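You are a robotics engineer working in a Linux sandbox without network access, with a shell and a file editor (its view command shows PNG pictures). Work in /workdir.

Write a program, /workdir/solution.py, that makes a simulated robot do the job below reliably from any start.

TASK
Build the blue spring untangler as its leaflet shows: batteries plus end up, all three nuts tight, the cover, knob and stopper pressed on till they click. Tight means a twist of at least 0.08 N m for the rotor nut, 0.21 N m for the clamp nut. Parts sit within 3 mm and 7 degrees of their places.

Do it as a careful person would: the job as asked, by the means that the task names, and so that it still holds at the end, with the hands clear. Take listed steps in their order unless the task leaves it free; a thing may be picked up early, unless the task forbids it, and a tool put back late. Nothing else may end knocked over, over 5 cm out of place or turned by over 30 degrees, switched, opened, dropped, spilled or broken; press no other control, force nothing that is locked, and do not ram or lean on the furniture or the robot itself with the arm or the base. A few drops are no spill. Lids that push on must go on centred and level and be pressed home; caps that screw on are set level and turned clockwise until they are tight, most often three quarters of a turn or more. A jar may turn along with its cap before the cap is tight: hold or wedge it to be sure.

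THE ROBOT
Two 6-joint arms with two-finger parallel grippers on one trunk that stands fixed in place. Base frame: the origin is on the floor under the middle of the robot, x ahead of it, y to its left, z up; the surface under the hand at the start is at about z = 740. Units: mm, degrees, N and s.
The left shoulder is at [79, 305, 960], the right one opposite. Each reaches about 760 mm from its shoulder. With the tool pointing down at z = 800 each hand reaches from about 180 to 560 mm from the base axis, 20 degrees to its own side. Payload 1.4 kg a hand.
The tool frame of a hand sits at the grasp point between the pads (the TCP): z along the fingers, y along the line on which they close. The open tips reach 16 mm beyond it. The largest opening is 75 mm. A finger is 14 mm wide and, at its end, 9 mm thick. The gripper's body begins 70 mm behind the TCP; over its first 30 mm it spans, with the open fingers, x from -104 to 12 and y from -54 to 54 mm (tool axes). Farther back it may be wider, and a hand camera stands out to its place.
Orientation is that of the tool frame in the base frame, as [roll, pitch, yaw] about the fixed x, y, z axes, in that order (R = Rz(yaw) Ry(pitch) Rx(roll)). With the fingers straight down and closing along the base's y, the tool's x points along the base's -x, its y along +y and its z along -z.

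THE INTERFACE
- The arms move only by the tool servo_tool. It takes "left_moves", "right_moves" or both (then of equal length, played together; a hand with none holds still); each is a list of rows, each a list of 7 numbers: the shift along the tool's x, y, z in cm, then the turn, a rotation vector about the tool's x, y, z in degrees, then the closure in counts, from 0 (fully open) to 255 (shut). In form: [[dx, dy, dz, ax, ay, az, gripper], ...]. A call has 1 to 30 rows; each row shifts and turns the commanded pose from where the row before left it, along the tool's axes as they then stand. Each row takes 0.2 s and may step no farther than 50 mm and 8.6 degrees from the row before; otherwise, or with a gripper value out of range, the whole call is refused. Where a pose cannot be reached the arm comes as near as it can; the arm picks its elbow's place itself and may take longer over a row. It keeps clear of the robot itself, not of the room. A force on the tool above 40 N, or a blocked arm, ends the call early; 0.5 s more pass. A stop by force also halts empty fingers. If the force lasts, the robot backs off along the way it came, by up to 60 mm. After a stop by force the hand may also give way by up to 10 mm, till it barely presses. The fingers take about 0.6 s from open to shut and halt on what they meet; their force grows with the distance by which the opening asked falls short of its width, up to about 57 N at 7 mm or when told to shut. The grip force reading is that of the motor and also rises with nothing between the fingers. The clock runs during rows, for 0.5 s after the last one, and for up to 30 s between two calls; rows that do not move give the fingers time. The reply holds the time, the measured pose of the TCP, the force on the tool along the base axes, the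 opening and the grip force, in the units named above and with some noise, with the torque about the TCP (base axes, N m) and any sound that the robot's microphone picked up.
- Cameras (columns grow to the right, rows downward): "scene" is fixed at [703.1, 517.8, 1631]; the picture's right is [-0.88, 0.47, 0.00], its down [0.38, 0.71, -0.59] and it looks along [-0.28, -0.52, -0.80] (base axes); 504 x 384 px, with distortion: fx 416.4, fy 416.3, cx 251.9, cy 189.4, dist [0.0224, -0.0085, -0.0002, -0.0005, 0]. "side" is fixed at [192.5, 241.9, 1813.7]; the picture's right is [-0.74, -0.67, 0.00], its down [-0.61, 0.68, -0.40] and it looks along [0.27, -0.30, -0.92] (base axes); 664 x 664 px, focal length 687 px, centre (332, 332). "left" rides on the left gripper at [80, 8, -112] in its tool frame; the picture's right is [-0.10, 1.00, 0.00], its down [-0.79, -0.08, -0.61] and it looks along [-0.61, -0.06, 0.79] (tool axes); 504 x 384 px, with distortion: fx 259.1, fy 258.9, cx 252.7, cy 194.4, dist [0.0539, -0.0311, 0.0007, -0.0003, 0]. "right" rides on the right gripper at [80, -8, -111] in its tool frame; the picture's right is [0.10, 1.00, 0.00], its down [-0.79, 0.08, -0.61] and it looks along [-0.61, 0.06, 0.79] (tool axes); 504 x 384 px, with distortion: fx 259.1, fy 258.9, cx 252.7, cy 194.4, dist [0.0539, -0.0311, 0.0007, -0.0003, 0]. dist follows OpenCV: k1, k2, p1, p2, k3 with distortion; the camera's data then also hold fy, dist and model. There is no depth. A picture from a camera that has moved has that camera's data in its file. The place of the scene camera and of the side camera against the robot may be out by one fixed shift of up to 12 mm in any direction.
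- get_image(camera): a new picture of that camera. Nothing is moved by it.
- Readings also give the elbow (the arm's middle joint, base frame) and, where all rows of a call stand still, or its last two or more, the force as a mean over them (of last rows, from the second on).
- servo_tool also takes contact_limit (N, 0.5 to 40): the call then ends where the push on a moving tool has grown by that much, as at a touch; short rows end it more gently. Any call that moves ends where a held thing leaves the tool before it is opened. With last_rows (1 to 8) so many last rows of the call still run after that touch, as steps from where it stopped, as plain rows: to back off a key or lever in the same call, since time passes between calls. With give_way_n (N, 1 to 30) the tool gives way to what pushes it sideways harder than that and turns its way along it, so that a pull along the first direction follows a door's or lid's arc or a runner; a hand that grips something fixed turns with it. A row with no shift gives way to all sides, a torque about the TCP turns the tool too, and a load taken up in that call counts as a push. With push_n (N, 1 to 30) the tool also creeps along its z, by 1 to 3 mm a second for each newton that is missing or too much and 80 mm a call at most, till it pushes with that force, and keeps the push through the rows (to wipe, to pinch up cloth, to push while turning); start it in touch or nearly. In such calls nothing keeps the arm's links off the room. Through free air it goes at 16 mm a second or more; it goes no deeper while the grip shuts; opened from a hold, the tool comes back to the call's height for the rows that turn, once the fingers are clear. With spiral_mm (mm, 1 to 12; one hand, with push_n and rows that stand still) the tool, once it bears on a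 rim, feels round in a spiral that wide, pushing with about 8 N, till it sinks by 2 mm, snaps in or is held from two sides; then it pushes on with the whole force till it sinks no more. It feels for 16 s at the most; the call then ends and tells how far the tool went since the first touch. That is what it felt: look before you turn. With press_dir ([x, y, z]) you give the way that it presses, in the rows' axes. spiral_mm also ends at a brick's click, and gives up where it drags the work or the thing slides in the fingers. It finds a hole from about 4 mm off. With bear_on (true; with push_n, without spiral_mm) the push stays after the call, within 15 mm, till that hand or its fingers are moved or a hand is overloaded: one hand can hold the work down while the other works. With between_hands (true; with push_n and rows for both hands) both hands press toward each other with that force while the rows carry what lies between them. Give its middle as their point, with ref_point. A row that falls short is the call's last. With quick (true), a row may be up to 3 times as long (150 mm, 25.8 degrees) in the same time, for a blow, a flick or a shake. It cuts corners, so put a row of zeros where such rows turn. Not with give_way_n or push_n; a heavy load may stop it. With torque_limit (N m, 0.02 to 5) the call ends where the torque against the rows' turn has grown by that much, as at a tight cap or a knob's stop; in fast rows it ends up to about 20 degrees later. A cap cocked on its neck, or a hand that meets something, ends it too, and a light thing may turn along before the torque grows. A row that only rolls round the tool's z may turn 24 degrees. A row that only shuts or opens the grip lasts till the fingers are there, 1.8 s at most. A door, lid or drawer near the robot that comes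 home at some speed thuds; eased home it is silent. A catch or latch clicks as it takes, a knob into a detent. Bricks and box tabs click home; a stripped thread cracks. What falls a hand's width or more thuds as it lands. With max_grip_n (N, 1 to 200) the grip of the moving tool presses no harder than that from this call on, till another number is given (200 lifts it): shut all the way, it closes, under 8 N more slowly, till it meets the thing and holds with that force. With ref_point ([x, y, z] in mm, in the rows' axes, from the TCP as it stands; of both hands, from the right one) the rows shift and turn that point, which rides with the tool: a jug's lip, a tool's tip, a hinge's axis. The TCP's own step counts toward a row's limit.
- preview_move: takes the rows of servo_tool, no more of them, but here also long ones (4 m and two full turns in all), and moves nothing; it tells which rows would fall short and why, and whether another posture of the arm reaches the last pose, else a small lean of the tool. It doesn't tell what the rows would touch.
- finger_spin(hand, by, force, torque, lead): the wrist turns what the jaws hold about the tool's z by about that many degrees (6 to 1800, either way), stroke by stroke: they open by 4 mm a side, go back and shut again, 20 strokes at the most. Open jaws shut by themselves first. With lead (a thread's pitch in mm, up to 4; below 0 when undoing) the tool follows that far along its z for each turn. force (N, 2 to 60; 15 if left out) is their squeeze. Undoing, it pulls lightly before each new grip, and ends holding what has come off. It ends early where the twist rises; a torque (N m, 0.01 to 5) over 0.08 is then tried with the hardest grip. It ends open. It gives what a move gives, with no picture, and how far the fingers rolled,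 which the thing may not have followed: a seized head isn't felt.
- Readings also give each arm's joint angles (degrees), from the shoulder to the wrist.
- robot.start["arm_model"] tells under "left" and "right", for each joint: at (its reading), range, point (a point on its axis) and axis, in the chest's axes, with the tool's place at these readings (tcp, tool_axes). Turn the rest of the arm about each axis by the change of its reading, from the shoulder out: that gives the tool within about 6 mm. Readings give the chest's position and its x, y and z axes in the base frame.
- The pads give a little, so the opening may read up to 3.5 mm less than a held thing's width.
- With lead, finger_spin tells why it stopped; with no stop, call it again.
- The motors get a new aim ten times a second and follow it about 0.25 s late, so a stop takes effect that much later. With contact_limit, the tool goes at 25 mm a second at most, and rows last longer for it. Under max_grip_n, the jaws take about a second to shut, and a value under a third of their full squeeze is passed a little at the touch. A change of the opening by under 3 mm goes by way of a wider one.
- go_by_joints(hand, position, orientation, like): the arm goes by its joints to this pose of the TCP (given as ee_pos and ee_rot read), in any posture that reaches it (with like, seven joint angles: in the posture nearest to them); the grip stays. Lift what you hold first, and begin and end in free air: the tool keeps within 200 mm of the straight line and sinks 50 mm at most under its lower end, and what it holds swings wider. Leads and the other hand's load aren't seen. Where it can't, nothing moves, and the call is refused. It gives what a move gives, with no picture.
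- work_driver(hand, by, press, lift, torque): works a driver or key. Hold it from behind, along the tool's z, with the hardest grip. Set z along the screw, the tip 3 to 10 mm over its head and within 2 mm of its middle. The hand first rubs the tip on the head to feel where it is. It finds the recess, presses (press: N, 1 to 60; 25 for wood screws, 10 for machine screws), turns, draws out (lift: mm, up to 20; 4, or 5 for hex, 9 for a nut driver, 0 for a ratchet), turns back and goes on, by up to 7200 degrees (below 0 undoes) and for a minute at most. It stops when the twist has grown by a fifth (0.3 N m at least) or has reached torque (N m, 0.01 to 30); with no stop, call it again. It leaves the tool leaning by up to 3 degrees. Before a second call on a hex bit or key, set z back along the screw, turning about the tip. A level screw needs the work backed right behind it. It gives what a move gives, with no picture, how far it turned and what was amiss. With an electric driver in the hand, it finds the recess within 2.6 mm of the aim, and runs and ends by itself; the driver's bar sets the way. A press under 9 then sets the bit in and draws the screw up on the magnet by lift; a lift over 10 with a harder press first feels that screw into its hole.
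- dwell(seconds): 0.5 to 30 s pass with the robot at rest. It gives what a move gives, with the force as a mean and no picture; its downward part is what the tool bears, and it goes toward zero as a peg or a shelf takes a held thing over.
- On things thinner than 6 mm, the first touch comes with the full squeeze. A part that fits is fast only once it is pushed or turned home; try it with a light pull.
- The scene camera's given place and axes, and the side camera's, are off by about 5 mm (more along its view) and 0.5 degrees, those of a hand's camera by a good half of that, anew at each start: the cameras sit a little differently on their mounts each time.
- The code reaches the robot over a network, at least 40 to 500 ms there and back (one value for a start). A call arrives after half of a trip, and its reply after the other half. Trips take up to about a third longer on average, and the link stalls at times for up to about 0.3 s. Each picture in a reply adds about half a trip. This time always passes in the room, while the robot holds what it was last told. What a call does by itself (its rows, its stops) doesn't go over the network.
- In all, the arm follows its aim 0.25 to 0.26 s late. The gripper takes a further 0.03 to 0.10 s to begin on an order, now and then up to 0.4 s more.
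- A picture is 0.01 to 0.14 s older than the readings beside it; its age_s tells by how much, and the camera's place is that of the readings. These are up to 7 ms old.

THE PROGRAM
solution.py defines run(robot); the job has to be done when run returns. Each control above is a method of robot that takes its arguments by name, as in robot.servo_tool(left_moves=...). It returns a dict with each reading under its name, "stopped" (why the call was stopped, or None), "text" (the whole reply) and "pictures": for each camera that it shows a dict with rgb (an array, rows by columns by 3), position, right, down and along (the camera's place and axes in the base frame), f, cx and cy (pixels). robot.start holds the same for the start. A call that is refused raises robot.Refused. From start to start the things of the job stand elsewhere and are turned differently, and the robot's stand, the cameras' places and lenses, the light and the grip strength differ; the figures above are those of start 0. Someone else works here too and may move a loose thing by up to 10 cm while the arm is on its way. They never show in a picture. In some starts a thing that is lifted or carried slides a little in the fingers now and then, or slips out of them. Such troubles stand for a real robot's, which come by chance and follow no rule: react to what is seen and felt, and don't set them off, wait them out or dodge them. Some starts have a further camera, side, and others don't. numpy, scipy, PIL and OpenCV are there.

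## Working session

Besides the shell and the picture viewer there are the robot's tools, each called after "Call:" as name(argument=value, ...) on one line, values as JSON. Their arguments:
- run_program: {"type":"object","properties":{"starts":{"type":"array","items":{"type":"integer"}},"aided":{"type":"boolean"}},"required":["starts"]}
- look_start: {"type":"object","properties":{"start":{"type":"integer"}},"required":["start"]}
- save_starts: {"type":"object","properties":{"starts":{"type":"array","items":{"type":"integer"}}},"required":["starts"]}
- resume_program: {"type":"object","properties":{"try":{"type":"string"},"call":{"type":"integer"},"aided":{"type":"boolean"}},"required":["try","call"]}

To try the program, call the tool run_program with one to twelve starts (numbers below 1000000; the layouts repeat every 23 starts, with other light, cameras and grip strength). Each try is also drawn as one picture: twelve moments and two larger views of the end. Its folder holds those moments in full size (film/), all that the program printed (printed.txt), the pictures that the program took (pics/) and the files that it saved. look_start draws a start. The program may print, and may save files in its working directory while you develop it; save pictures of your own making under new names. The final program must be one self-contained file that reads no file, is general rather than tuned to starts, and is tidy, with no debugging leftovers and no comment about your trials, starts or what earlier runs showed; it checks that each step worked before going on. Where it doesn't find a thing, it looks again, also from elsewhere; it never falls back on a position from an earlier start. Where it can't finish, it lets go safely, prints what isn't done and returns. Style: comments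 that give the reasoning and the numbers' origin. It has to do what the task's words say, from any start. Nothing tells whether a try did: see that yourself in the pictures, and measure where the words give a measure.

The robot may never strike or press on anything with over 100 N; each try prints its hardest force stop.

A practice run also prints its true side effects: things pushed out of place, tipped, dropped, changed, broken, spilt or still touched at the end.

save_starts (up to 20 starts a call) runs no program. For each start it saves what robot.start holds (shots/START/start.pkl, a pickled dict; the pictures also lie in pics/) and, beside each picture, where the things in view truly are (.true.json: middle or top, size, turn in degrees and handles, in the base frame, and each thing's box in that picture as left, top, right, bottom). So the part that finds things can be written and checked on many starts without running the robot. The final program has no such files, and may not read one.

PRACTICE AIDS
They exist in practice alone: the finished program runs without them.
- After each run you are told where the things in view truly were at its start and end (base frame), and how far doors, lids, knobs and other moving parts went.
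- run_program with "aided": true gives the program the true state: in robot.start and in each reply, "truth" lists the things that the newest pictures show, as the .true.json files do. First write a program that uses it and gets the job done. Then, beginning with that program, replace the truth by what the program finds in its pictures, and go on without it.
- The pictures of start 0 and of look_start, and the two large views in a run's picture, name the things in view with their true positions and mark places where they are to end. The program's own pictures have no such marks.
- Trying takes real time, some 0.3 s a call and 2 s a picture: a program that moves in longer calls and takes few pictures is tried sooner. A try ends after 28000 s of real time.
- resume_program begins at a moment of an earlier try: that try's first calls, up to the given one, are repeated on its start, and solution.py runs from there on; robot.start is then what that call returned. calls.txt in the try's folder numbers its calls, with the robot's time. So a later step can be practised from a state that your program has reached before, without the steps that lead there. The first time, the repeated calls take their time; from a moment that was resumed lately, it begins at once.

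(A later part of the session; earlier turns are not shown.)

```bash
cd /workdir; cat src/3_vision.py src/4_arms.py
```

```text
# ---------------------------------------------------------------- laying shapes on pictures

def camera_pose(picture):
    u, _, v = np.linalg.svd(np.c_[picture['right'], picture['down'], picture['along']])
    return pose(u @ v, picture['position'])


class View:
    """One picture with its lens. T is the camera's pose; hidden marks the pixels that are not to be used."""

    def __init__(self, picture):
        self.rgb, self.T = picture['rgb'], camera_pose(picture)
        self.f = np.array([picture['f'], picture.get('fy', picture['f'])])
        self.c = np.array([picture['cx'], picture['cy']])
        self.dist = np.array(picture.get('dist', np.zeros(5)), float)
        self.size = np.array(self.rgb.shape[1::-1])
        self.hidden = np.zeros(self.rgb.shape[:2], np.uint8)
        # the root evens out edges in light and in shade; differences of hue count double
        root = np.sqrt(cv2.GaussianBlur(self.rgb.astype(np.float32), (0, 0), 0.55) + 8) * 12
        grey = root.mean(2, keepdims=True)
        self.img = grey * 0.7 + (root - grey) * 1.6

    def pixel(self, P):
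        """Pixels of points given in the camera's frame."""
        depth = np.maximum(P[..., 2], 1.0)
        x, y = P[..., 0] / depth, P[..., 1] / depth
        k1, k2, p1, p2, k3 = self.dist
        r = np.minimum(x * x + y * y, 2.0)
        g = 1 + r * (k1 + r * (k2 + r * k3))
        return np.stack([x * g + 2 * p1 * x * y + p2 * (r + 2 * x * x),
                         y * g + p1 * (r + 2 * y * y) + 2 * p2 * x * y], -1) * self.f + self.c

    def rays(self, uv):
        """Directions in the camera's frame through pixels."""
        uv = np.atleast_2d(uv).astype(float)
        d = np.c_[(uv - self.c) / self.f, np.ones(len(uv))]
        for _ in range(3):
            d[:, :2] += (uv - self.pixel(d * 100)) / self.f
        return d

    def on_plane(self, uv, z):
        d = self.rays(uv) @ self.T[:3, :3].T
        return self.T[:3, 3] + d * ((z - self.T[2, 3]) / np.minimum(d[:, 2], -1e-3))[:, None]

    def free(self, uv):
        u, v = np.clip(uv + 0.5, 0, self.size - 1).astype(int).T
        return ((uv > 2) & (uv < self.size - 3)).all(1) & (self.hidden[v, u] == 0)

    def outline(self, mesh, grow=0):
        """Mask of a mesh given in the camera's frame, grown by so many pixels."""
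        mask = np.zeros_like(self.hidden)
        uv = np.clip(self.pixel(mesh.V) * 16, -1e5, 1e5).round().astype(np.int32)
        for face in mesh.F[((mesh.N * mesh.V[mesh.F[:, 0]]).sum(1) < 0) & (mesh.V[mesh.F, 2] > 5).all(1)]:
            cv2.fillConvexPoly(mask, uv[face], 1, 8, 4)
        return cv2.dilate(mask, cv2.getStructuringElement(cv2.MORPH_ELLIPSE, (2 * grow + 1,) * 2))


def sample(img, uv):
    uv = uv.astype(np.float32)
    return cv2.remap(img, uv[..., 0], uv[..., 1], cv2.INTER_LINEAR, borderMode=cv2.BORDER_REPLICATE)


class Scene:
    """The triangles of a mesh (camera frame) that face the camera, ready for rays."""

    def __init__(self, mesh):
        tri = mesh.V[mesh.F]
        self.faces = np.flatnonzero(((mesh.N * tri[:, 0]).sum(1) < 0) & (tri[..., 2] > 5).all(1))
        tri, self.N = tri[self.faces], mesh.N[self.faces]
        self.offset, flat = (self.N * tri[:, 0]).sum(1), tri[..., :2] / tri[..., 2:]
        self.low, self.high = flat.min(1), flat.max(1)
        self.sides = np.cross(tri, np.roll(tri, -1, 1)).transpose(1, 2, 0).astype(np.float32)

    def cast(self, P):
        """For rays through the points P: the first face met (-1: none) and how far along that is (1: at P)."""
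        face, far, flat = np.full(len(P), -1), np.full(len(P), np.inf), P[:, :2] / P[:, 2:]
        for rows in np.array_split(np.argsort(flat[:, 0]), 1 + len(P) // 150) if len(P) else ():
            near = np.flatnonzero(((self.high > flat[rows].min(0)) & (self.low < flat[rows].max(0))).all(1))
            i, k = np.nonzero((P[rows].astype(np.float32) @ self.sides[..., near] <= 0).all(0))
            i, k = rows[i], near[k]
            t = self.offset[k] / np.minimum((P[i] * self.N[k]).sum(1), -1e-9)
            order = np.argsort(-t)
            face[i[order]], far[i[order]] = self.faces[k[order]], t[order]
        return face, far


class Edges:
    """The points on a mesh's edges that the camera sees, with the brighter side where that is known.

    T is the mesh's pose in the camera's frame, others a Scene of what else is there, step the spacing in pixels.
    """

    def __init__(self, view, mesh, T, others=None, step=3.0):
        seen = mesh.at(T)
        front = (seen.N * seen.V[seen.F[:, 0]]).sum(1) < 0
        left, right = front[mesh.E[:, 2]], front[mesh.E[:, 3]]
        A, B = seen.V[mesh.E[(left != right) | (left & right & mesh.crease), :2].T]
        length = np.minimum(norm(view.pixel(A) - view.pixel(B)), 600) * (np.minimum(A[:, 2], B[:, 2]) > 20)
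        at = np.arange(step / 2, length.sum(), step)
        k = np.searchsorted(np.cumsum(length), at)
        C = B[k] + (A - B)[k] * ((np.cumsum(length)[k] - at) / length[k])[:, None]
        own, ok = Scene(seen), view.free(view.pixel(C))
        ok[ok] = (1 - own.cast(C[ok])[1]) * norm(C[ok]) < 0.6
        C = C[ok]
        self.P, self.along = move(inv(T), C), unit((B - A)[k[ok]] @ T[:3, :3])
        uv, n, _ = self.frame(view, T)

        def beside(pixels):
            return view.rays(np.vstack([uv + pixels * n, uv - pixels * n])) * np.tile(C[:, 2:], (2, 1))

        # light comes from above: a level face is about twice as bright as an upright one of the same stuff
        face = own.cast(beside(0.7))[0].reshape(2, -1)
        level = seen.N[face] @ view.T[2, :3]
        a, b = mesh.tone[face] * (0.5 + 0.5 * np.clip(level, -0.4, 1))
        inner = (face >= 0).all(0) & (mesh.stuff[face[0]] == mesh.stuff[face[1]])
        clear = np.abs(a - b) > 0.2 * np.maximum(a, b)
        self.sign = np.sign(a - b) * (inner & clear & (a * b > 0))
        self.weight = np.select([~inner, a < 0, a * b == 0, clear, level.max(0) > 0.9], [1, 0, 0.6, 1, 0], 0.3)
        if others:
            # close beside something that stands in front, it is that thing's edge that would be found
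            self.weight *= ((1 - others.cast(beside(1.8))[1].reshape(2, -1)) * C[:, 2] < 2.5).all(0)
        self.__dict__ = {name: column[self.weight > 0] for name, column in vars(self).items()}

    def frame(self, view, T):
        """Pixels, the edges' normals in the picture, and the shift along them per mm of the mesh's axes."""
        C = move(T, self.P)
        uv = view.pixel(C)
        G = np.stack([view.pixel(C + 0.1 * axis) - uv for axis in T[:3, :3].T], 2) * 10
        n = unit(np.einsum('nij,nj->ni', G, self.along))[:, ::-1] * [-1, 1]
        return uv, n, np.einsum('ni,nij->nj', n, G)

    def peaks(self, view, uv, n, reach):
        """Along each normal: the offsets (px) of the sharpest changes of colour, and their strengths."""
        s = np.arange(-reach - 1, reach + 1.01, 0.5)
        line = uv[:, None] + s[None, :, None] * n[:, None]
        profile = sum(sample(view.img, line + k * (n[:, None, ::-1] * [1, -1])) for k in (-1.2, 0, 1.2)) / 3
        step = profile[:, 2:] - profile[:, :-2]
        g = norm(step) * (step.sum(2) * self.sign[:, None] >= 0)
        a, b, c = g[:, :-2], g[:, 1:-1], g[:, 2:]
        peak = (b > a) & (b >= c)
        return s[2:-2] + 0.25 * (a - c) / np.minimum(a - 2 * b + c, -1e-6) * peak, b * peak


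class Fit:
    """The pose T of a mesh in the camera's frame that lays its edges on the picture's.

    expected and doubt (a covariance) say where it should be; the search begins at start, sigmas pixels wide.
    H is the information that the picture gave, count the number of edge points, share the part of them that
    found an edge, and proof that share with weak edges counting less.
    """

    def __init__(self, view, mesh, expected, doubt, others=None, start=None, sigmas=(3, 2, 1.2, 0.7), step=3.0):
        self.T, self.H = expected if start is None else start, np.zeros((6, 6))
        self.share = self.proof = self.count = 0
        prior = np.linalg.inv(doubt)
        for turn, sigma in enumerate(sigmas):
            if turn % 2 == 0:
                edges = Edges(view, mesh, self.T, others, step)
            if len(edges.P) < 8:
                return
            uv, n, G = edges.frame(view, self.T)
            where, power = edges.peaks(view, uv, n, math.ceil(2.5 * sigma))
            like = power ** 2 / (power ** 2 + 25) * np.sqrt(power / 10)
            J, gap, x = np.c_[G, np.cross(edges.P, G)], untwist(inv(expected) @ self.T), np.zeros(6)
            for k in range(5):
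                miss = where - (J @ x)[:, None]
                w = like * np.exp(-0.5 * (miss / (sigma * (1 - 0.08 * k))) ** 2)
                mass = w.sum(1)
                # neighbouring points err together, hence one pixel for each and not the 0.3 that they scatter
                weight = mass / (mass + 0.3) * edges.weight * step / 3 / max(sigma, 1.0)
                H = J.T @ (J * weight[:, None])
                x += np.linalg.solve(H + prior, J.T @ (weight * (w * miss).sum(1) / (mass + 1e-9)) - prior @ (gap + x))
            self.T = self.T @ twist(x)
        found = (power * (np.abs(miss) < 0.9)).max(1)
        self.H, self.count = H, len(found)
        self.share = np.average(found > 2.5, weights=edges.weight)
        self.proof = np.average(found ** 2 / (found ** 2 + 16), weights=edges.weight)


def best_shift(view, mesh, T, reach, others=None):
    """The pose T as seen with the camera turned (by up to reach px) so that most edges lie on edges of their direction."""
    edges = Edges(view, mesh, T, others, 4.0)
    if len(edges.P) < 8:
        return T
    if not hasattr(view, 'steep'):
        soft = cv2.GaussianBlur(view.img, (0, 0), 0.8)
        gx, gy = cv2.Sobel(soft, -1, 1, 0, scale=0.125), cv2.Sobel(soft, -1, 0, 1, scale=0.125)
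        g = [norm(gx * math.cos(a) + gy * math.sin(a)) for a in np.arange(8) * math.pi / 8]
        g = [np.maximum(g[k] - g[k - 4], 0) for k in range(8)]
        view.steep = np.array([cv2.GaussianBlur(x / (x + 4) * (view.hidden == 0), (0, 0), 1.0) for x in g], np.float32)
    uv, n, _ = edges.frame(view, T)
    padded, side = np.pad(view.steep, ((0, 0), (reach, reach), (reach, reach))), 2 * reach + 1
    score = np.zeros((side, side), np.float32)
    for k, (u, v) in zip(np.round(np.arctan2(n[:, 1], n[:, 0]) / (math.pi / 8)).astype(int) % 8, uv.round().astype(int)):
        score += padded[k, v:v + side, u:u + side]
    v, u = np.unravel_index(np.argmax(score), score.shape)
    a, b = unit(view.rays([uv.mean(0), uv.mean(0) + (u - reach, v - reach)]))
    return twist(np.r_[0, 0, 0, np.cross(a, b)]) @ T


# ---------------------------------------------------------------- what is believed

class Estimate:
    """A pose T, and how its twist depends (J) on the errors of the belief."""

    def __init__(self, T, J):
        self.T, self.J = T, J

    def __matmul__(self, other):
        T, J = (other.T, other.J) if isinstance(other, Estimate) else (other, 0)
        return Estimate(self.T @ T, adjoint(inv(T)) @ self.J + J)

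    def inv(self):
        return Estimate(inv(self.T), -adjoint(self.T) @ self.J)


class Belief:
    """A Kalman filter over the base's pose, the pose of the part that is being dealt with, and each arm's errors.

    An arm reads its joints wrong by fixed offsets, its camera sits a little off on the hand (mount), and what
    is left over (play) changes as the arm moves.
    """

    NAMES = ['base', 'part'] + [(hand, what) for hand in ('left', 'right') for what in ('offsets', 'mount', 'play')]

    def __init__(self):
        self.rows = {name: slice(6 * k, 6 * k + 6) for k, name in enumerate(self.NAMES)}
        self.value = {name: np.zeros(6) if 'offsets' in name else np.eye(4) for name in self.NAMES}
        self.P = np.zeros((6 * len(self.NAMES),) * 2)

    def __getitem__(self, name):
        return Estimate(self.value[name], np.eye(len(self.P))[self.rows[name]])

    def base(self):
        return self.value['base']

    def blur(self, name, doubt, keep=1.0):
        rows = self.rows[name]
        self.P[rows] *= keep
        self.P[:, rows] *= keep
        self.P[rows, rows] += doubt

    def reset(self, name, value, doubt):
        self.value[name] = value
        self.blur(name, doubt, 0.0)

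    def doubt(self, estimate):
        return estimate.J @ self.P @ estimate.J.T

    def learn(self, predict, fit, doubt):
        """Take in a fit that began from predict() with this doubt; large corrections need a second pass."""
        J, done = predict().J, np.zeros(len(self.P))
        gain = self.P @ J.T @ np.linalg.inv(doubt)
        for _ in range(3):
            change = gain @ (untwist(inv(predict().T) @ fit.T) + J @ done) - done
            done += change
            for name, rows in self.rows.items():
                old = self.value[name]
                self.value[name] = old + np.degrees(change[rows]) if old.ndim == 1 else old @ twist(change[rows])
        self.P -= self.P @ J.T @ np.linalg.solve(np.eye(6) + fit.H @ doubt, fit.H @ J @ self.P)
        self.P = (self.P + self.P.T) / 2


# ---------------------------------------------------------------- an arm

class Arm:
    """Moves one arm by its joints. q are the joint angles as read, aim the pose last asked for.

    The joints are springs with friction; STIFFNESS (N mm per radian) and STICK (degrees that a joint stays behind)
    were measured on the robot. Shaking the aim to and fro by a little more than STICK frees them.
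    """

    STIFFNESS = np.array([80e3, 80e3, 80e3, 10e3, 10e3, 10e3])
    STICK = np.array([0.26, 0.82, -0.55, 0.6, 0.55, 0.45])
    DYING = (1.8, 1.8, 1.7, 1.6, 1.5, 1.35, 1.2, 1.05, 0)
    PLAY = spread(0.8, 0.25)
    CLOUDS = [mesh.points(step) for mesh, step in ((FINGERS[0], 9), (FINGERS[1], 9), (PALM, 18), (LIMBS[2], 35), (LIMBS[3], 30))]

    def __init__(self, robot, belief, hand):
        self.robot, self.belief, self.hand, self.side = robot, belief, hand, 1 if hand == 'left' else -1
        self.opening, self.squeeze, self.aim, self.sag, self.q = 75, 200, None, np.zeros(6), None
        self.note(robot.start)
        self.lens = inv(self.reading(robot.start)) @ camera_pose(robot.start['pictures'][hand])
        belief.reset((hand, 'offsets'), np.zeros(6), np.diag(np.radians([1, 1, 1, 2.5, 2.5, 2.5]) ** 2))
        belief.reset((hand, 'mount'), np.eye(4), spread(3, 0.35))
        belief.reset((hand, 'play'), np.eye(4), self.PLAY)

    def reading(self, reply):
        return pose(Rotation.from_euler('xyz', reply[self.hand + '_ee_rot'], degrees=True).as_matrix(), reply[self.hand + '_ee_pos'])

    def note(self, reply):
        self.reply, self.width = reply, reply[self.hand + '_width']
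        self.arrive(self.reading(reply))

    def arrive(self, T):
        """What was known of the play fades over about 120 mm or 25 degrees; the shoulder's yaw has backlash besides."""
        q = backward(self.side, T)
        if np.isnan(q).any():
            return
        if self.q is not None:
            step, name = untwist(inv(forward(self.side, self.q)) @ T), (self.hand, 'play')
            keep = math.exp(-norm(step[:3]) / 120 - math.degrees(norm(step[3:])) / 25)
            slack = self.tool().J[:, self.belief.rows[self.hand, 'offsets']][:, 0] * math.radians(min(abs(q[0] - self.q[0]), 0.15))
            self.belief.value[name] = twist(keep * untwist(self.belief.value[name]))
            self.belief.blur(name, (1 - keep ** 2) * self.PLAY + np.outer(slack, slack), keep)
        self.q = q

    def tool(self, q=None):
        """Where the tool truly is, now or at the reading q."""
        offsets = self.belief[self.hand, 'offsets']
        true = (self.q if q is None else q) + offsets.T
        T = forward(self.side, true)
        J = np.kron(np.eye(2), T[:3, :3].T) @ jacobian(self.side, true, T[:3, 3])
        return Estimate(T, J @ offsets.J) @ self.belief[self.hand, 'play']

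    def camera(self, q=None):
        return self.tool(q) @ self.lens @ self.belief[self.hand, 'mount']

    def joints(self, T):
        """The readings at which the tool truly has the pose (or poses) T."""
        return backward(self.side, T @ inv(self.belief.value[self.hand, 'play'])) - self.belief.value[self.hand, 'offsets']

    def frames(self, q):
        frames = chain(self.side, q + self.belief.value[self.hand, 'offsets'])
        return frames[-1] @ self.belief.value[self.hand, 'play'], frames[2], frames[3]

    def mesh(self, q=None):
        tool, elbow, wrist = self.frames(self.q if q is None else q)
        return (fingers(self.width) + PALM).at(tool) + LIMBS[2].at(elbow) + LIMBS[3].at(wrist)

    def points(self, q=None):
        tool, elbow, wrist = self.frames(self.q if q is None else q)
        jaw = shift(0, self.width / 2, 0)
        return np.vstack([move(T, cloud) for T, cloud in zip((tool @ jaw, tool @ inv(jaw), tool, elbow, wrist), self.CLOUDS)])

    def view(self):
        view = View(self.robot.get_image(camera=self.hand)['pictures'][self.hand])
        self.arrive(view.T @ inv(self.lens))
        view.arm, view.q, view.T = self, self.q, self.camera().T
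        return view

    def take_aim(self):
        """Rows count from the last aim, which is not known at the start nor after a stop: set it to where the arm is."""
        self.aim = forward(self.side, self.q)
        q, s = self.q, self.side
        self.note(self.robot.go_by_joints(hand=self.hand, position=self.aim[:3, 3].tolist(),
                                          orientation=Rotation.from_matrix(self.aim[:3, :3]).as_euler('xyz', degrees=True).tolist(),
                                          like=[-s * q[0], q[1], 0, q[2], q[3], 90 + s * q[4], s * q[5]]))

    def send(self, way, pace=1.0, **options):
        """Aim at these joint angles in turn, a row or more for each; pace 1 is 40 mm or 8 degrees a row."""
        if self.aim is None:
            self.take_aim()
        aims, last = [], backward(self.side, self.aim)
        for q in way:
            far = max(norm(jacobian(self.side, x, forward(self.side, x)[:3, 3])[:3] @ np.radians(q - last)) for x in (last, q))
            turn = max(norm(jacobian(self.side, x, 0)[3:] @ (q - last)) for x in (last, q))
            n = max(math.ceil(max(far / 40, turn / 7.5, np.abs(q - last).max() / 10) / pace), 1)
            aims += [forward(self.side, last + (q - last) * k / n) for k in range(1, n + 1)]
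            last = q
        steps = [untwist(inv(a) @ b) for a, b in zip([self.aim] + aims, aims)]
        rows = [np.r_[x[:3] / 10, np.degrees(x[3:])].round(5).tolist() + [round(255 * (1 - self.opening / 75))] for x in steps]
        heard = ''
        for first in range(0, len(rows), 30):
            self.note(self.robot.servo_tool(**{self.hand + '_moves': rows[first:first + 30]}, max_grip_n=self.squeeze, **options))
            heard += self.reply['text']
            if self.reply['stopped']:
                self.aim = None
                raise Setback(f"the {self.hand} arm was stopped: {self.reply['stopped']}")
            self.aim = aims[:first + 30][-1]
        return heard

    def shaken(self, way, strengths):
        """The shoulder's friction grows with its load, by about a third from a middling to a full reach."""
        stick = self.STICK * [1, np.clip(0.7 + way[-1][1] / 80, 0.8, 1.35), 1, 1, 1, 1]
        return [q + stick * strength * (-1) ** k for k, (q, strength) in enumerate(zip(way, strengths))]

    def miss(self, q, upright=0.4):
        """How far the tool is from where it would be at the reading q (mm); height counts by the factor upright."""
        return norm((forward(self.side, q) - forward(self.side, self.q))[:3, 3] * [1, 1, upright])

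    def settle(self, q, within, via=(), pace=1.0, upright=0.4):
        """Come to rest at the reading q, in free air.

        Each try scatters by 0.7 mm sideways and up to 3 mm in height; the mean of what is missing, as under a
        part's weight, is added to the aim.
        """
        for attempt in range(4):
            self.send([x + self.sag for x in list(via) + self.shaken([q] * 9, self.DYING)], pace)
            via, self.sag = (), np.clip(self.sag + (q - self.q) / (2 + attempt / 2), -1.2, 1.2)
            if self.miss(q, upright) < within * (1 + attempt / 6):
                return
        if self.miss(q) > within + 4:
            self.aim = None
            raise Setback(f'the {self.hand} arm does not get where it is sent')

    def line(self, T, step=8.0):
        """Readings along the straight way from here to the tool pose T."""
        here = self.tool().T
        x = untwist(inv(here) @ T)
        n = math.ceil(max(norm(x[:3]), 150 * norm(x[3:])) / step + 1e-6)
        way = self.joints(np.array([here @ twist(x * k / n) for k in range(1, n + 1)]))
        if not np.isfinite(way).all():
            raise Setback('out of reach')
        return way

    def glide(self, T, within, step=8.0, upright=0.4):
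        """Straight to the tool pose T, shaking on the way so that friction doesn't bend the line."""
        way = self.line(T, step)
        self.settle(way[-1], within, self.shaken(way, [1.4] * (len(way) - 1)), upright=upright)

    def grip(self, opening, squeeze=200):
        self.opening, self.squeeze = opening, squeeze
        if self.aim is None:
            self.take_aim()
        return self.send([backward(self.side, self.aim)])

    def straining(self, force, point):
        """How far the aim must lie beyond a posture for the arm to push with this force at this point."""
        return np.degrees(jacobian(self.side, self.q, point)[:3].T @ force / self.STIFFNESS)

    def bear(self, T, point, forces, radii=0.0):
        """Go straight down to the tool pose T, then push down at the point with these forces, a row for each.

        Meanwhile the aim circles at these radii. An aim that simply lay deeper would push the part outward as well.
        """
        turn, radii = np.arange(len(forces)) * 0.75, radii * np.ones(len(forces))
        round_ = self.joints(np.array([shift(r * math.cos(a), r * math.sin(a), 0) @ T for r, a in zip(radii, turn)]))
        way = np.vstack([self.line(T, 4), round_ + np.outer(forces, self.straining([0, 0, -1], point))])
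        return self.send(self.shaken(way + self.sag, [1.4] * (len(way) - 1) + [0]), 0.9)
```

```bash
cd /workdir; cat src/5_planner.py
```

```text
# ---------------------------------------------------------------- what goes where

class Step:
    """One part's place. depth: how far it goes down from where it first could catch on something.

    on: the step whose part carries this one. click: it is pressed home. torque: it is screwed down (N m).
    """

    def __init__(self, kind, x, y, z, depth, on=None, click=False, torque=0.0):
        self.kind, self.seat, self.depth = kind, shift(x, y, z), depth
        self.on, self.click, self.torque, self.part = on, click, torque, None


def leaflet_steps():
    """In the leaflet's order; of two like parts the farther goes first, so that the nearer doesn't hide its place."""
    rotor, plate = Step(ROTOR, 0, 0, HOUSING + 9.9, 8.9), Step(PLATE, 0, 0, HOUSING + 59.6, 26.4)
    hopper = Step(HOPPER, 0, 0, HOUSING + 61.3, 7.2, plate)
    return [Step(CELL, CELLS[0] + 14.5, CELLS[1], DECK, 32.7), Step(CELL, CELLS[0] - 14.5, CELLS[1], DECK, 32.7),
            Step(DIAL, *KNOB, 29, 8.9, click=True), Step(COVER, *CELLS, 35.6, 7.1, click=True),
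            Step(SPACER, 0, 0, HOUSING, 18.8), rotor, Step(ROTOR_NUT, 0, 0, HOUSING + 18.8, 12.1, torque=0.08),
            Step(PEG, 0, SOCKET, HOUSING + 18.8, 6.9, rotor), Step(PEG, 0, -SOCKET, HOUSING + 18.8, 6.9, rotor),
            Step(BIN, CUP, 0, DECK, 4.8), Step(DRUM, 0, 0, HOUSING, 18.8), Step(SLIDE, CHUTE, 0, HOUSING, 7.3), plate,
            Step(CLAMP_NUT, 0, POST, HOUSING + 68.5, 17.5, torque=0.21),
            Step(CLAMP_NUT, 0, -POST, HOUSING + 68.5, 17.5, torque=0.21),
            hopper, Step(STOPPER, 0, 0, HOUSING + 98.2, 4.6, hopper, click=True)]


class Part:
    """A part as last seen; T is its pose in the frame of the untangler's base."""

    def __init__(self, kind, T):
        self.kind, self.T, self.fitted, self.tried = kind, T, False, []

    def points(self):
        return move(self.T, self.kind.points)

    def middle(self):
        return move(self.T, self.kind.middle)


# ---------------------------------------------------------------- grips
# A grip is a heading about the part's z and an angle about the line on which the fingers close (0: from
# straight above). The steps are finer near the steepest angles at which the hand still clears the table.

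ANGLES = np.r_[-180:-50:10, -50:-30:4, -30:40:5, 40:66:3, 70:180:10]
RISE = 45.0  # a hand comes straight down this far: more than the deepest seat and the tallest part above a grip


def holds(kind, angle, rest):
    """Tool poses on a part at this angle, the longest hold first, and what each costs.

    The tips stay above the kind's floor, and 2 mm over the table that the part lies on in the pose rest.
    """
    R = Ry(-angle) @ DOWN
    x, z = np.meshgrid(np.arange(-18, 18.1), np.arange(kind.zone[0] - 15, kind.zone[1] + 15))
    at = np.c_[x.ravel(), np.zeros(x.size), z.ravel()]
    tips = at[:, None] + move(R, [(7, 0, 16), (-7, 0, 16)])
    at = at[(move(rest, tips)[..., 2].min(1) >= 2) & ((tips[..., 2].min(1) >= kind.floor) | (abs(angle) > 66))]
    on_pad = (np.linspace(*kind.zone, 12)[:, None] * [0, 0, 1] - at[:, None]) @ R[:3, :3]
    inside = np.minimum(7 - np.abs(on_pad[..., 0]), np.minimum(16 - on_pad[..., 2], on_pad[..., 2] + 6))
    hold = np.clip(inside / 4, 0, 1).mean(1) * np.ptp(kind.zone)
    order = np.argsort(0.01 * np.abs(at[:, 0]) - 0.005 * at[:, 2] - hold)[:(hold > 1.5).sum()]
    G = np.tile(R, (len(order), 1, 1))
    G[:, :3, 3] = at[order]
    return G, 6 / np.maximum(hold[order], 1)


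class Grips:
    """Every grip that a part offers as it lies: the fingers must close nearly level.

    G is the tool's pose on the held part and reach its pose before the fingers close. They differ only for
    the makeshift grips, which are drawn at random: off centre, with the tips alone, or askew so that the
    closing fingers turn the part into line.
    """

    known = {}

    def __init__(self, kind, T, makeshift=False):
        rest, rows, rng = kind.resting(pose(T[:3, :3], 0)), [], np.random.default_rng(0)
        for heading, width in kind.widths.items():
            seen_as = rest @ Rz(heading)
            if abs(seen_as[2, 1]) > 0.08 + 0.05 * (kind is SLIDE):
                continue
            for k in np.flatnonzero((seen_as @ Ry(-ANGLES))[:, 2, 2] > 0.45):
                key = kind.name, k, tuple(np.round(seen_as[2] * [10, 10, 10, 1]))
                    self.known[key] = holds(kind, ANGLES[k], seen_as)
                if len(self.known[key][1]):
                    rows.append((heading, k, width, *self.known[key]))
        grips = [(Rz(heading) @ G[0],) * 2 + (heading * 100 + k, width, width, cost[0]) for heading, k, width, G, cost in rows]
        for _ in range(4000 * makeshift * bool(rows)):
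            heading, k, width, G, cost = rows[rng.integers(len(rows))]
            i, (along, yaw, roll) = int(len(cost) * rng.random() ** 2), rng.uniform(-1, 1, 3)
            held = Rz(heading) @ shift(along * kind.flat, 0, 0) @ G[i]
            yaw *= 5 if len(kind.widths) > 6 and lean(T) < 10 else 30
            roll *= 20 * (kind.radius < 15) * rng.integers(2)
            pivot = pose(np.c_[np.cross(held[:3, 1], rest[2, :3]), held[:3, 1], rest[2, :3]], move(held, [0, 0, 9]))
            skew = pivot @ Rz(yaw) @ Rx(roll) @ np.linalg.inv(pivot)
            askew = math.radians(math.hypot(yaw * (abs(yaw) > 5 or len(kind.widths) <= 6), roll))
            grips.append((held, skew @ held, 0, width, (width + 18 * math.sin(askew)) / math.cos(askew),
                          2 + cost[i] + 12 * askew + along ** 2))
        grips = grips or [(np.eye(4), np.eye(4), 0, 0, 0, np.inf)]
        self.G, self.reach, self.key, self.width, self.span, self.cost = (np.array(c) for c in zip(*grips))

    def only(self, rows):
        other = copy.copy(self)
        other.__dict__ = {name: column[rows] for name, column in vars(self).items()}
        return other


class Site:
    """What each grip G costs an arm with the part at each of the poses; the way is checked only when asked.

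    Pairs of a pose and a grip with the same key put the hand in the same place.
    """

    def __init__(self, arm, kind, poses, G, widths, obstacles, keys=None):
        self.arm, self.kind, self.poses, self.obstacles = arm, kind, np.reshape(poses, (-1, 4, 4)), obstacles
        shape = len(self.poses), len(G)
        _, first, slot = np.unique(np.arange(np.prod(shape)) if keys is None else keys, True, True)
        self.pose, grip = np.unravel_index(first, shape)
        self.slot, self.width, self.tools = slot.reshape(shape), widths[grip], self.poses[self.pose] @ G[grip]
        self.opening, self.cost = np.full(len(first), np.nan), strain(arm.joints(self.tools))
        k = np.flatnonzero(np.isfinite(self.cost))
        height = self.tools[k, 2]
        body = (height[:, :3] @ HAND_CORNERS.T).min(1) + height[:, 3] - TABLE
        tips = 16 * height[:, 2] - np.abs(height[:, 0]) * 7 - np.abs(height[:, 1]) * (self.width[k] / 2 + 12) + height[:, 3]
        # at 10 degrees of tilt a push straight down puts no moment on the soft wrist
        tilt = np.degrees(np.arcsin(-height[:, 0]))
        self.cost[k] = (np.maximum(self.cost[k], strain(arm.joints(up(RISE) @ self.tools[k]))) + ((tilt - 10) / 30) ** 2
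                        + np.where((body < 3) | (tips < TABLE + 1), np.inf, crowding(body / 3)))

    def check(self, k):
        """Choose the opening that leaves most room on the way straight down, and add the cost of what it leaves."""
        to_tool, width = inv(self.tools[k]), self.width[k]
        way = np.arange(0, RISE + 1, 9)[:, None, None] * self.tools[k, 2, :3]
        own = move(to_tool @ self.poses[self.pose[k]], self.kind.points)
        best, self.opening[k] = 0, 0
        if width < 69 and hand_gap((own - way).reshape(-1, 3), width + 4) > 0.2:
            P = move(to_tool, self.obstacles)
            P = (P[(np.abs(P - [-6, 0, -92]) < [135, 90, 160]).all(1)] - way).reshape(-1, 3)
            for play in (8, 5, 3):
                opening = min(width + 2 * play, 74)
                room = min(hand_gap(P, opening), play)
                if room > best:
                    best, self.opening[k] = room, opening
                if room >= play - 3 or room < play - 14:
                    break
        self.cost[k] += crowding(best) if best > 0.5 else np.inf

    def cheapest(self, extra, count=1):
        """The grips that cost least here, with what each costs besides."""
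        while True:
            total = self.cost[self.slot[0]] + extra
            rows = [k for k in np.argsort(total)[:count] if total[k] < 60]
            fresh = [k for k in self.slot[0, rows] if np.isnan(self.opening[k])]
            if not fresh:
                return rows, total[rows]
            for k in fresh:
                self.check(k)


def crowding(room):
    """Cost of passing this close (mm); the hand's place is good to about 1.5 mm."""
    return (np.maximum(5.5 - room, 0) / 1.5) ** 2


class Carry:
    """The cheapest way for one arm to take a part from one site to another; cost is infinite if there is none."""

    def __init__(self, grips, start, end, worst, extra=0.0):
        self.cost, self.arm = np.inf, start.arm
        while True:
            total = grips.cost + start.cost[start.slot] + end.cost[end.slot] + extra
            k, grip = np.unravel_index(np.argmin(total), total.shape)
            a, b = start.slot[0, grip], end.slot[k, grip]
            if not total[k, grip] < worst:
                return
            if np.isnan(start.opening[a]):
                start.check(a)
            elif np.isnan(end.opening[b]):
                end.check(b)
            else:
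                break
        self.cost, self.G, self.reach, self.width = total[k, grip], grips.G[grip], grips.reach[grip], grips.width[grip]
        self.start, self.end, self.opening, self.release = start.poses[0], end.poses[k], start.opening[a], end.opening[b]


def symmetries(kind):
    return np.arange(0, 360, 360 // kind.fold if kind.fold else 10)


class Bench:
    """Everything on the table, and the search for ways to move the parts about on it."""

    FIXED = np.vstack([BASE.points(3.5), FURNITURE.points(7)])
    SHEET, ROBOT = LEAFLET.points(9), SLAB.points(12)
    DIRECT = 15  # a dearer carry is worth setting the part down on the way

    def __init__(self, belief, arms):
        self.belief, self.arms, self.parts, self.steps = belief, arms, [], leaflet_steps()
        self.leaflet = LEAFLET_PLACE

    def world(self, T):
        return self.belief.base() @ T

    def obstacles(self, *without, parts=None):
        clouds = [self.FIXED, move(self.leaflet @ shift(-3, 0, 0), self.SHEET)]
        clouds += [part.points() for part in (self.parts if parts is None else parts) if part not in without]
        return np.vstack([move(self.belief.base(), np.vstack(clouds)), self.ROBOT])

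    def seat(self, step):
        """A seat that another part provides goes with that part as it was seen to lie, level."""
        if not step.on or not step.on.part:
            return step.seat
        T = step.on.part.T
        yaw = wrap(bearing(T[:, 0]), 180) if step.on.kind.fold else 0
        return shift(*T[:2, 3], 0) @ Rz(yaw) @ step.seat

    def sites(self, part, T, grips, obstacles):
        """For each arm, the site where the part is taken up; grips like those that went wrong cost more."""
        sites = [Site(arm, part.kind, self.world(T), grips.reach, grips.span, obstacles) for arm in self.arms]
        for site in sites:
            for tool in part.tried:
                site.cost += 6 * np.exp(-norm((site.tools - tool)[:, :3].reshape(-1, 12) * ([5, 5, 5, 0.05] * 3)))
        return sites

    def ends(self, kind, T, grips, obstacles, turns):
        keys = (turns[:, None] * 100 + grips.key) % 36000
        return [Site(arm, kind, self.world(T) @ Rz(turns), grips.G, grips.width, obstacles, keys) for arm in self.arms]

    @staticmethod
    def carry(grips, starts, ends, worst):
        best = None
        for start, end in zip(starts, ends):
            way = Carry(grips, start, end, worst)
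            if way.cost < worst:
                best, worst = way, way.cost
        return best

    def taking(self, part, obstacles):
        """What it costs at best to take the part up where it lies."""
        grips = Grips(part.kind, part.T)
        return min(min(site.cheapest(grips.cost)[1], default=np.inf) for site in self.sites(part, part.T, grips, obstacles))

    def spots(self, part, obstacles):
        """Free places on the table: the easiest, and the easiest for the left arm, the right, and both."""
        x, y = np.meshgrid(np.arange(BENCH[0] + 30, 120, 12), np.arange(BENCH[2] + 50, BENCH[3] - 50, 12))
        grid = np.c_[x.ravel(), y.ravel(), np.zeros(x.size)]
        free = np.ones((450, 550), np.uint8)
        cells = np.clip((move(inv(self.belief.base()), obstacles)[:, :2] + (350, 550)) // 2, 0, (449, 549)).astype(int)
        free[cells[:, 0], cells[:, 1]] = 0
        cells = ((grid[:, :2] + (350, 550)) // 2).astype(int)
        room = cv2.distanceTransform(free, cv2.DIST_L2, 3)[cells[:, 0], cells[:, 1]] * 2 - part.kind.radius
        reach = np.array([norm(move(self.belief.base(), grid)[:, :2] - shoulder(arm.side)[:2]) for arm in self.arms])
        cost = (np.maximum(45 - room, 0) / 10) ** 2 + np.where((room < 12) | (norm(grid - part.T[:3, 3]) < 5), np.inf, 0)
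        found = []
        for distance in (reach.min(0), *reach, reach.max(0)):
            k = np.argmin(cost + ((distance - 390) / 60) ** 2)
            if np.isfinite(cost[k]):
                found.append(shift(*grid[k]))
                cost[norm(grid - grid[k]) < 40] = np.inf
        return found

    def detour(self, part, T, seat, obstacles, worst):
        """The first carry of the best way that stands the part on a free spot and goes on from there to the seat."""
        kind, best, stands = part.kind, None, [np.eye(4)]
        grips, standing = Grips(kind, T), Grips(kind, np.eye(4))
        starts, seats = self.sites(part, T, grips, obstacles), self.ends(kind, seat, standing, obstacles, symmetries(kind))
        if lean(T) > 10:
            # the hand can't tilt through quite a right angle, but a part let go leaning by 7 degrees stands up
            stands.append(kind.resting(twist(np.r_[0, 0, 0, unit(np.cross(T[2, :3], [0, 0, 1])) * math.radians(7)])))
        for spot in self.spots(part, obstacles):
            there = self.sites(Part(kind, spot), spot, standing, obstacles) if kind.fold == 0 else None
            for stand in stands:
                turns = symmetries(kind) if lean(stand) < 1 else np.array([0])
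                for yaw in (0,) if len(turns) > 6 else range(0, 360 // len(turns), 20):
                    then = spot @ Rz(yaw)
                    onward = self.carry(standing, there or self.sites(Part(kind, then), then, standing, obstacles),
                                        seats, worst - 1)
                    first = onward and self.carry(grips, starts, self.ends(kind, then @ stand, grips, obstacles, turns),
                                                  worst - onward.cost)
                    if first:
                        best, worst = first, first.cost + onward.cost
            if worst < 7:
                break
        return best

    def aside(self, part, obstacles, worst=60):
        """A carry to an easy spot by whatever grip is to be had; the part stays lying as it lies.

        One that lies on its side is laid so that the hand can come at it from both ends.
        """
        best, rest = None, part.kind.resting(pose(part.T[:3, :3], 0))
        grips = Grips(part.kind, part.T, makeshift=True)
        poses = np.array([self.world(spot) @ Rz(yaw) @ rest
                          for spot in self.spots(part, obstacles) for yaw in range(0, 360, 15)]).reshape(-1, 4, 4)
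        for start in self.sites(part, part.T, grips, obstacles) if len(poses) else ():
            rows = start.cheapest(grips.cost, 8)[0]
            if rows:
                few = grips.only(rows)
                out = unit(poses[:, :2, 3] - shoulder(start.arm.side)[:2])
                way = Carry(few, self.sites(part, part.T, few, obstacles)[self.arms.index(start.arm)],
                            Site(start.arm, part.kind, poses, few.G, few.width, obstacles), worst,
                            4 * ((poses[:, :2, 2] * out).sum(1)[:, None] - 0.4 * (lean(rest) > 10)) ** 2)
                if way.cost < worst:
                    best, worst = way, way.cost
        return best

    def burden(self, part):
        """A loose part that stands on this one or hangs over it."""
        mine = part.points()
        for other in self.parts:
            if other is not part and not other.fitted and norm(other.T[:2, 3] - part.T[:2, 3]) < 100:
                gap = other.points()[::2, None] - mine[::2]
                if np.any((norm(gap[..., :2]) < 2.5) & (gap[..., 2] > 0)) and other.middle()[2] > part.middle()[2] + 6:
                    return other
        return None

    def plan(self, part, step):
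        """The next carry on the way to this step: the part to carry, the carry, and whether it ends in the seat."""
        kind, obstacles, seat, above = part.kind, self.obstacles(part), self.seat(step), self.burden(part)
        if above:
            return above, self.aside(above, self.obstacles(above)), False
        ways = []
        for T in [part.T] + [part.T @ up(kind.height) @ OVER] * (kind is PEG and lean(part.T) > 10):
            grips = Grips(kind, T)
            direct = self.carry(grips, self.sites(part, T, grips, obstacles),
                                self.ends(kind, seat, grips, obstacles, symmetries(kind)), 45)
            if direct and direct.cost < self.DIRECT:
                return part, direct, True
            first = self.detour(part, T, seat, obstacles, direct.cost - 3 if direct else 45)
            ways += [(first, False)] if first else [(direct, True)] if direct else []
        if ways:
            return part, *min(ways, key=lambda way: way[0].cost)
        way = self.aside(part, obstacles)
        if way is None:
            for other in sorted(self.parts, key=lambda other: norm(other.T[:3, 3] - part.T[:3, 3]))[1:4]:
                if not other.fitted and self.aside(part, self.obstacles(part, other)):
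                    return other, self.aside(other, self.obstacles(other)), False
        return part, way, False

    def hemmed_in(self):
        """A loose part that would be much harder to take once the steps before its own are done."""
        built, loose = [], [part for part in self.parts if not part.fitted]
        for step in self.steps:
            for part in loose if not step.part else ():
                if part.kind is step.kind and norm(part.T[:2, 3]) < 200:
                    if self.taking(part, self.obstacles(parts=built)) > self.taking(part, self.obstacles(part)) + 5:
                        return part
            built.append(step.part or Part(step.kind, step.seat))
        return None
```

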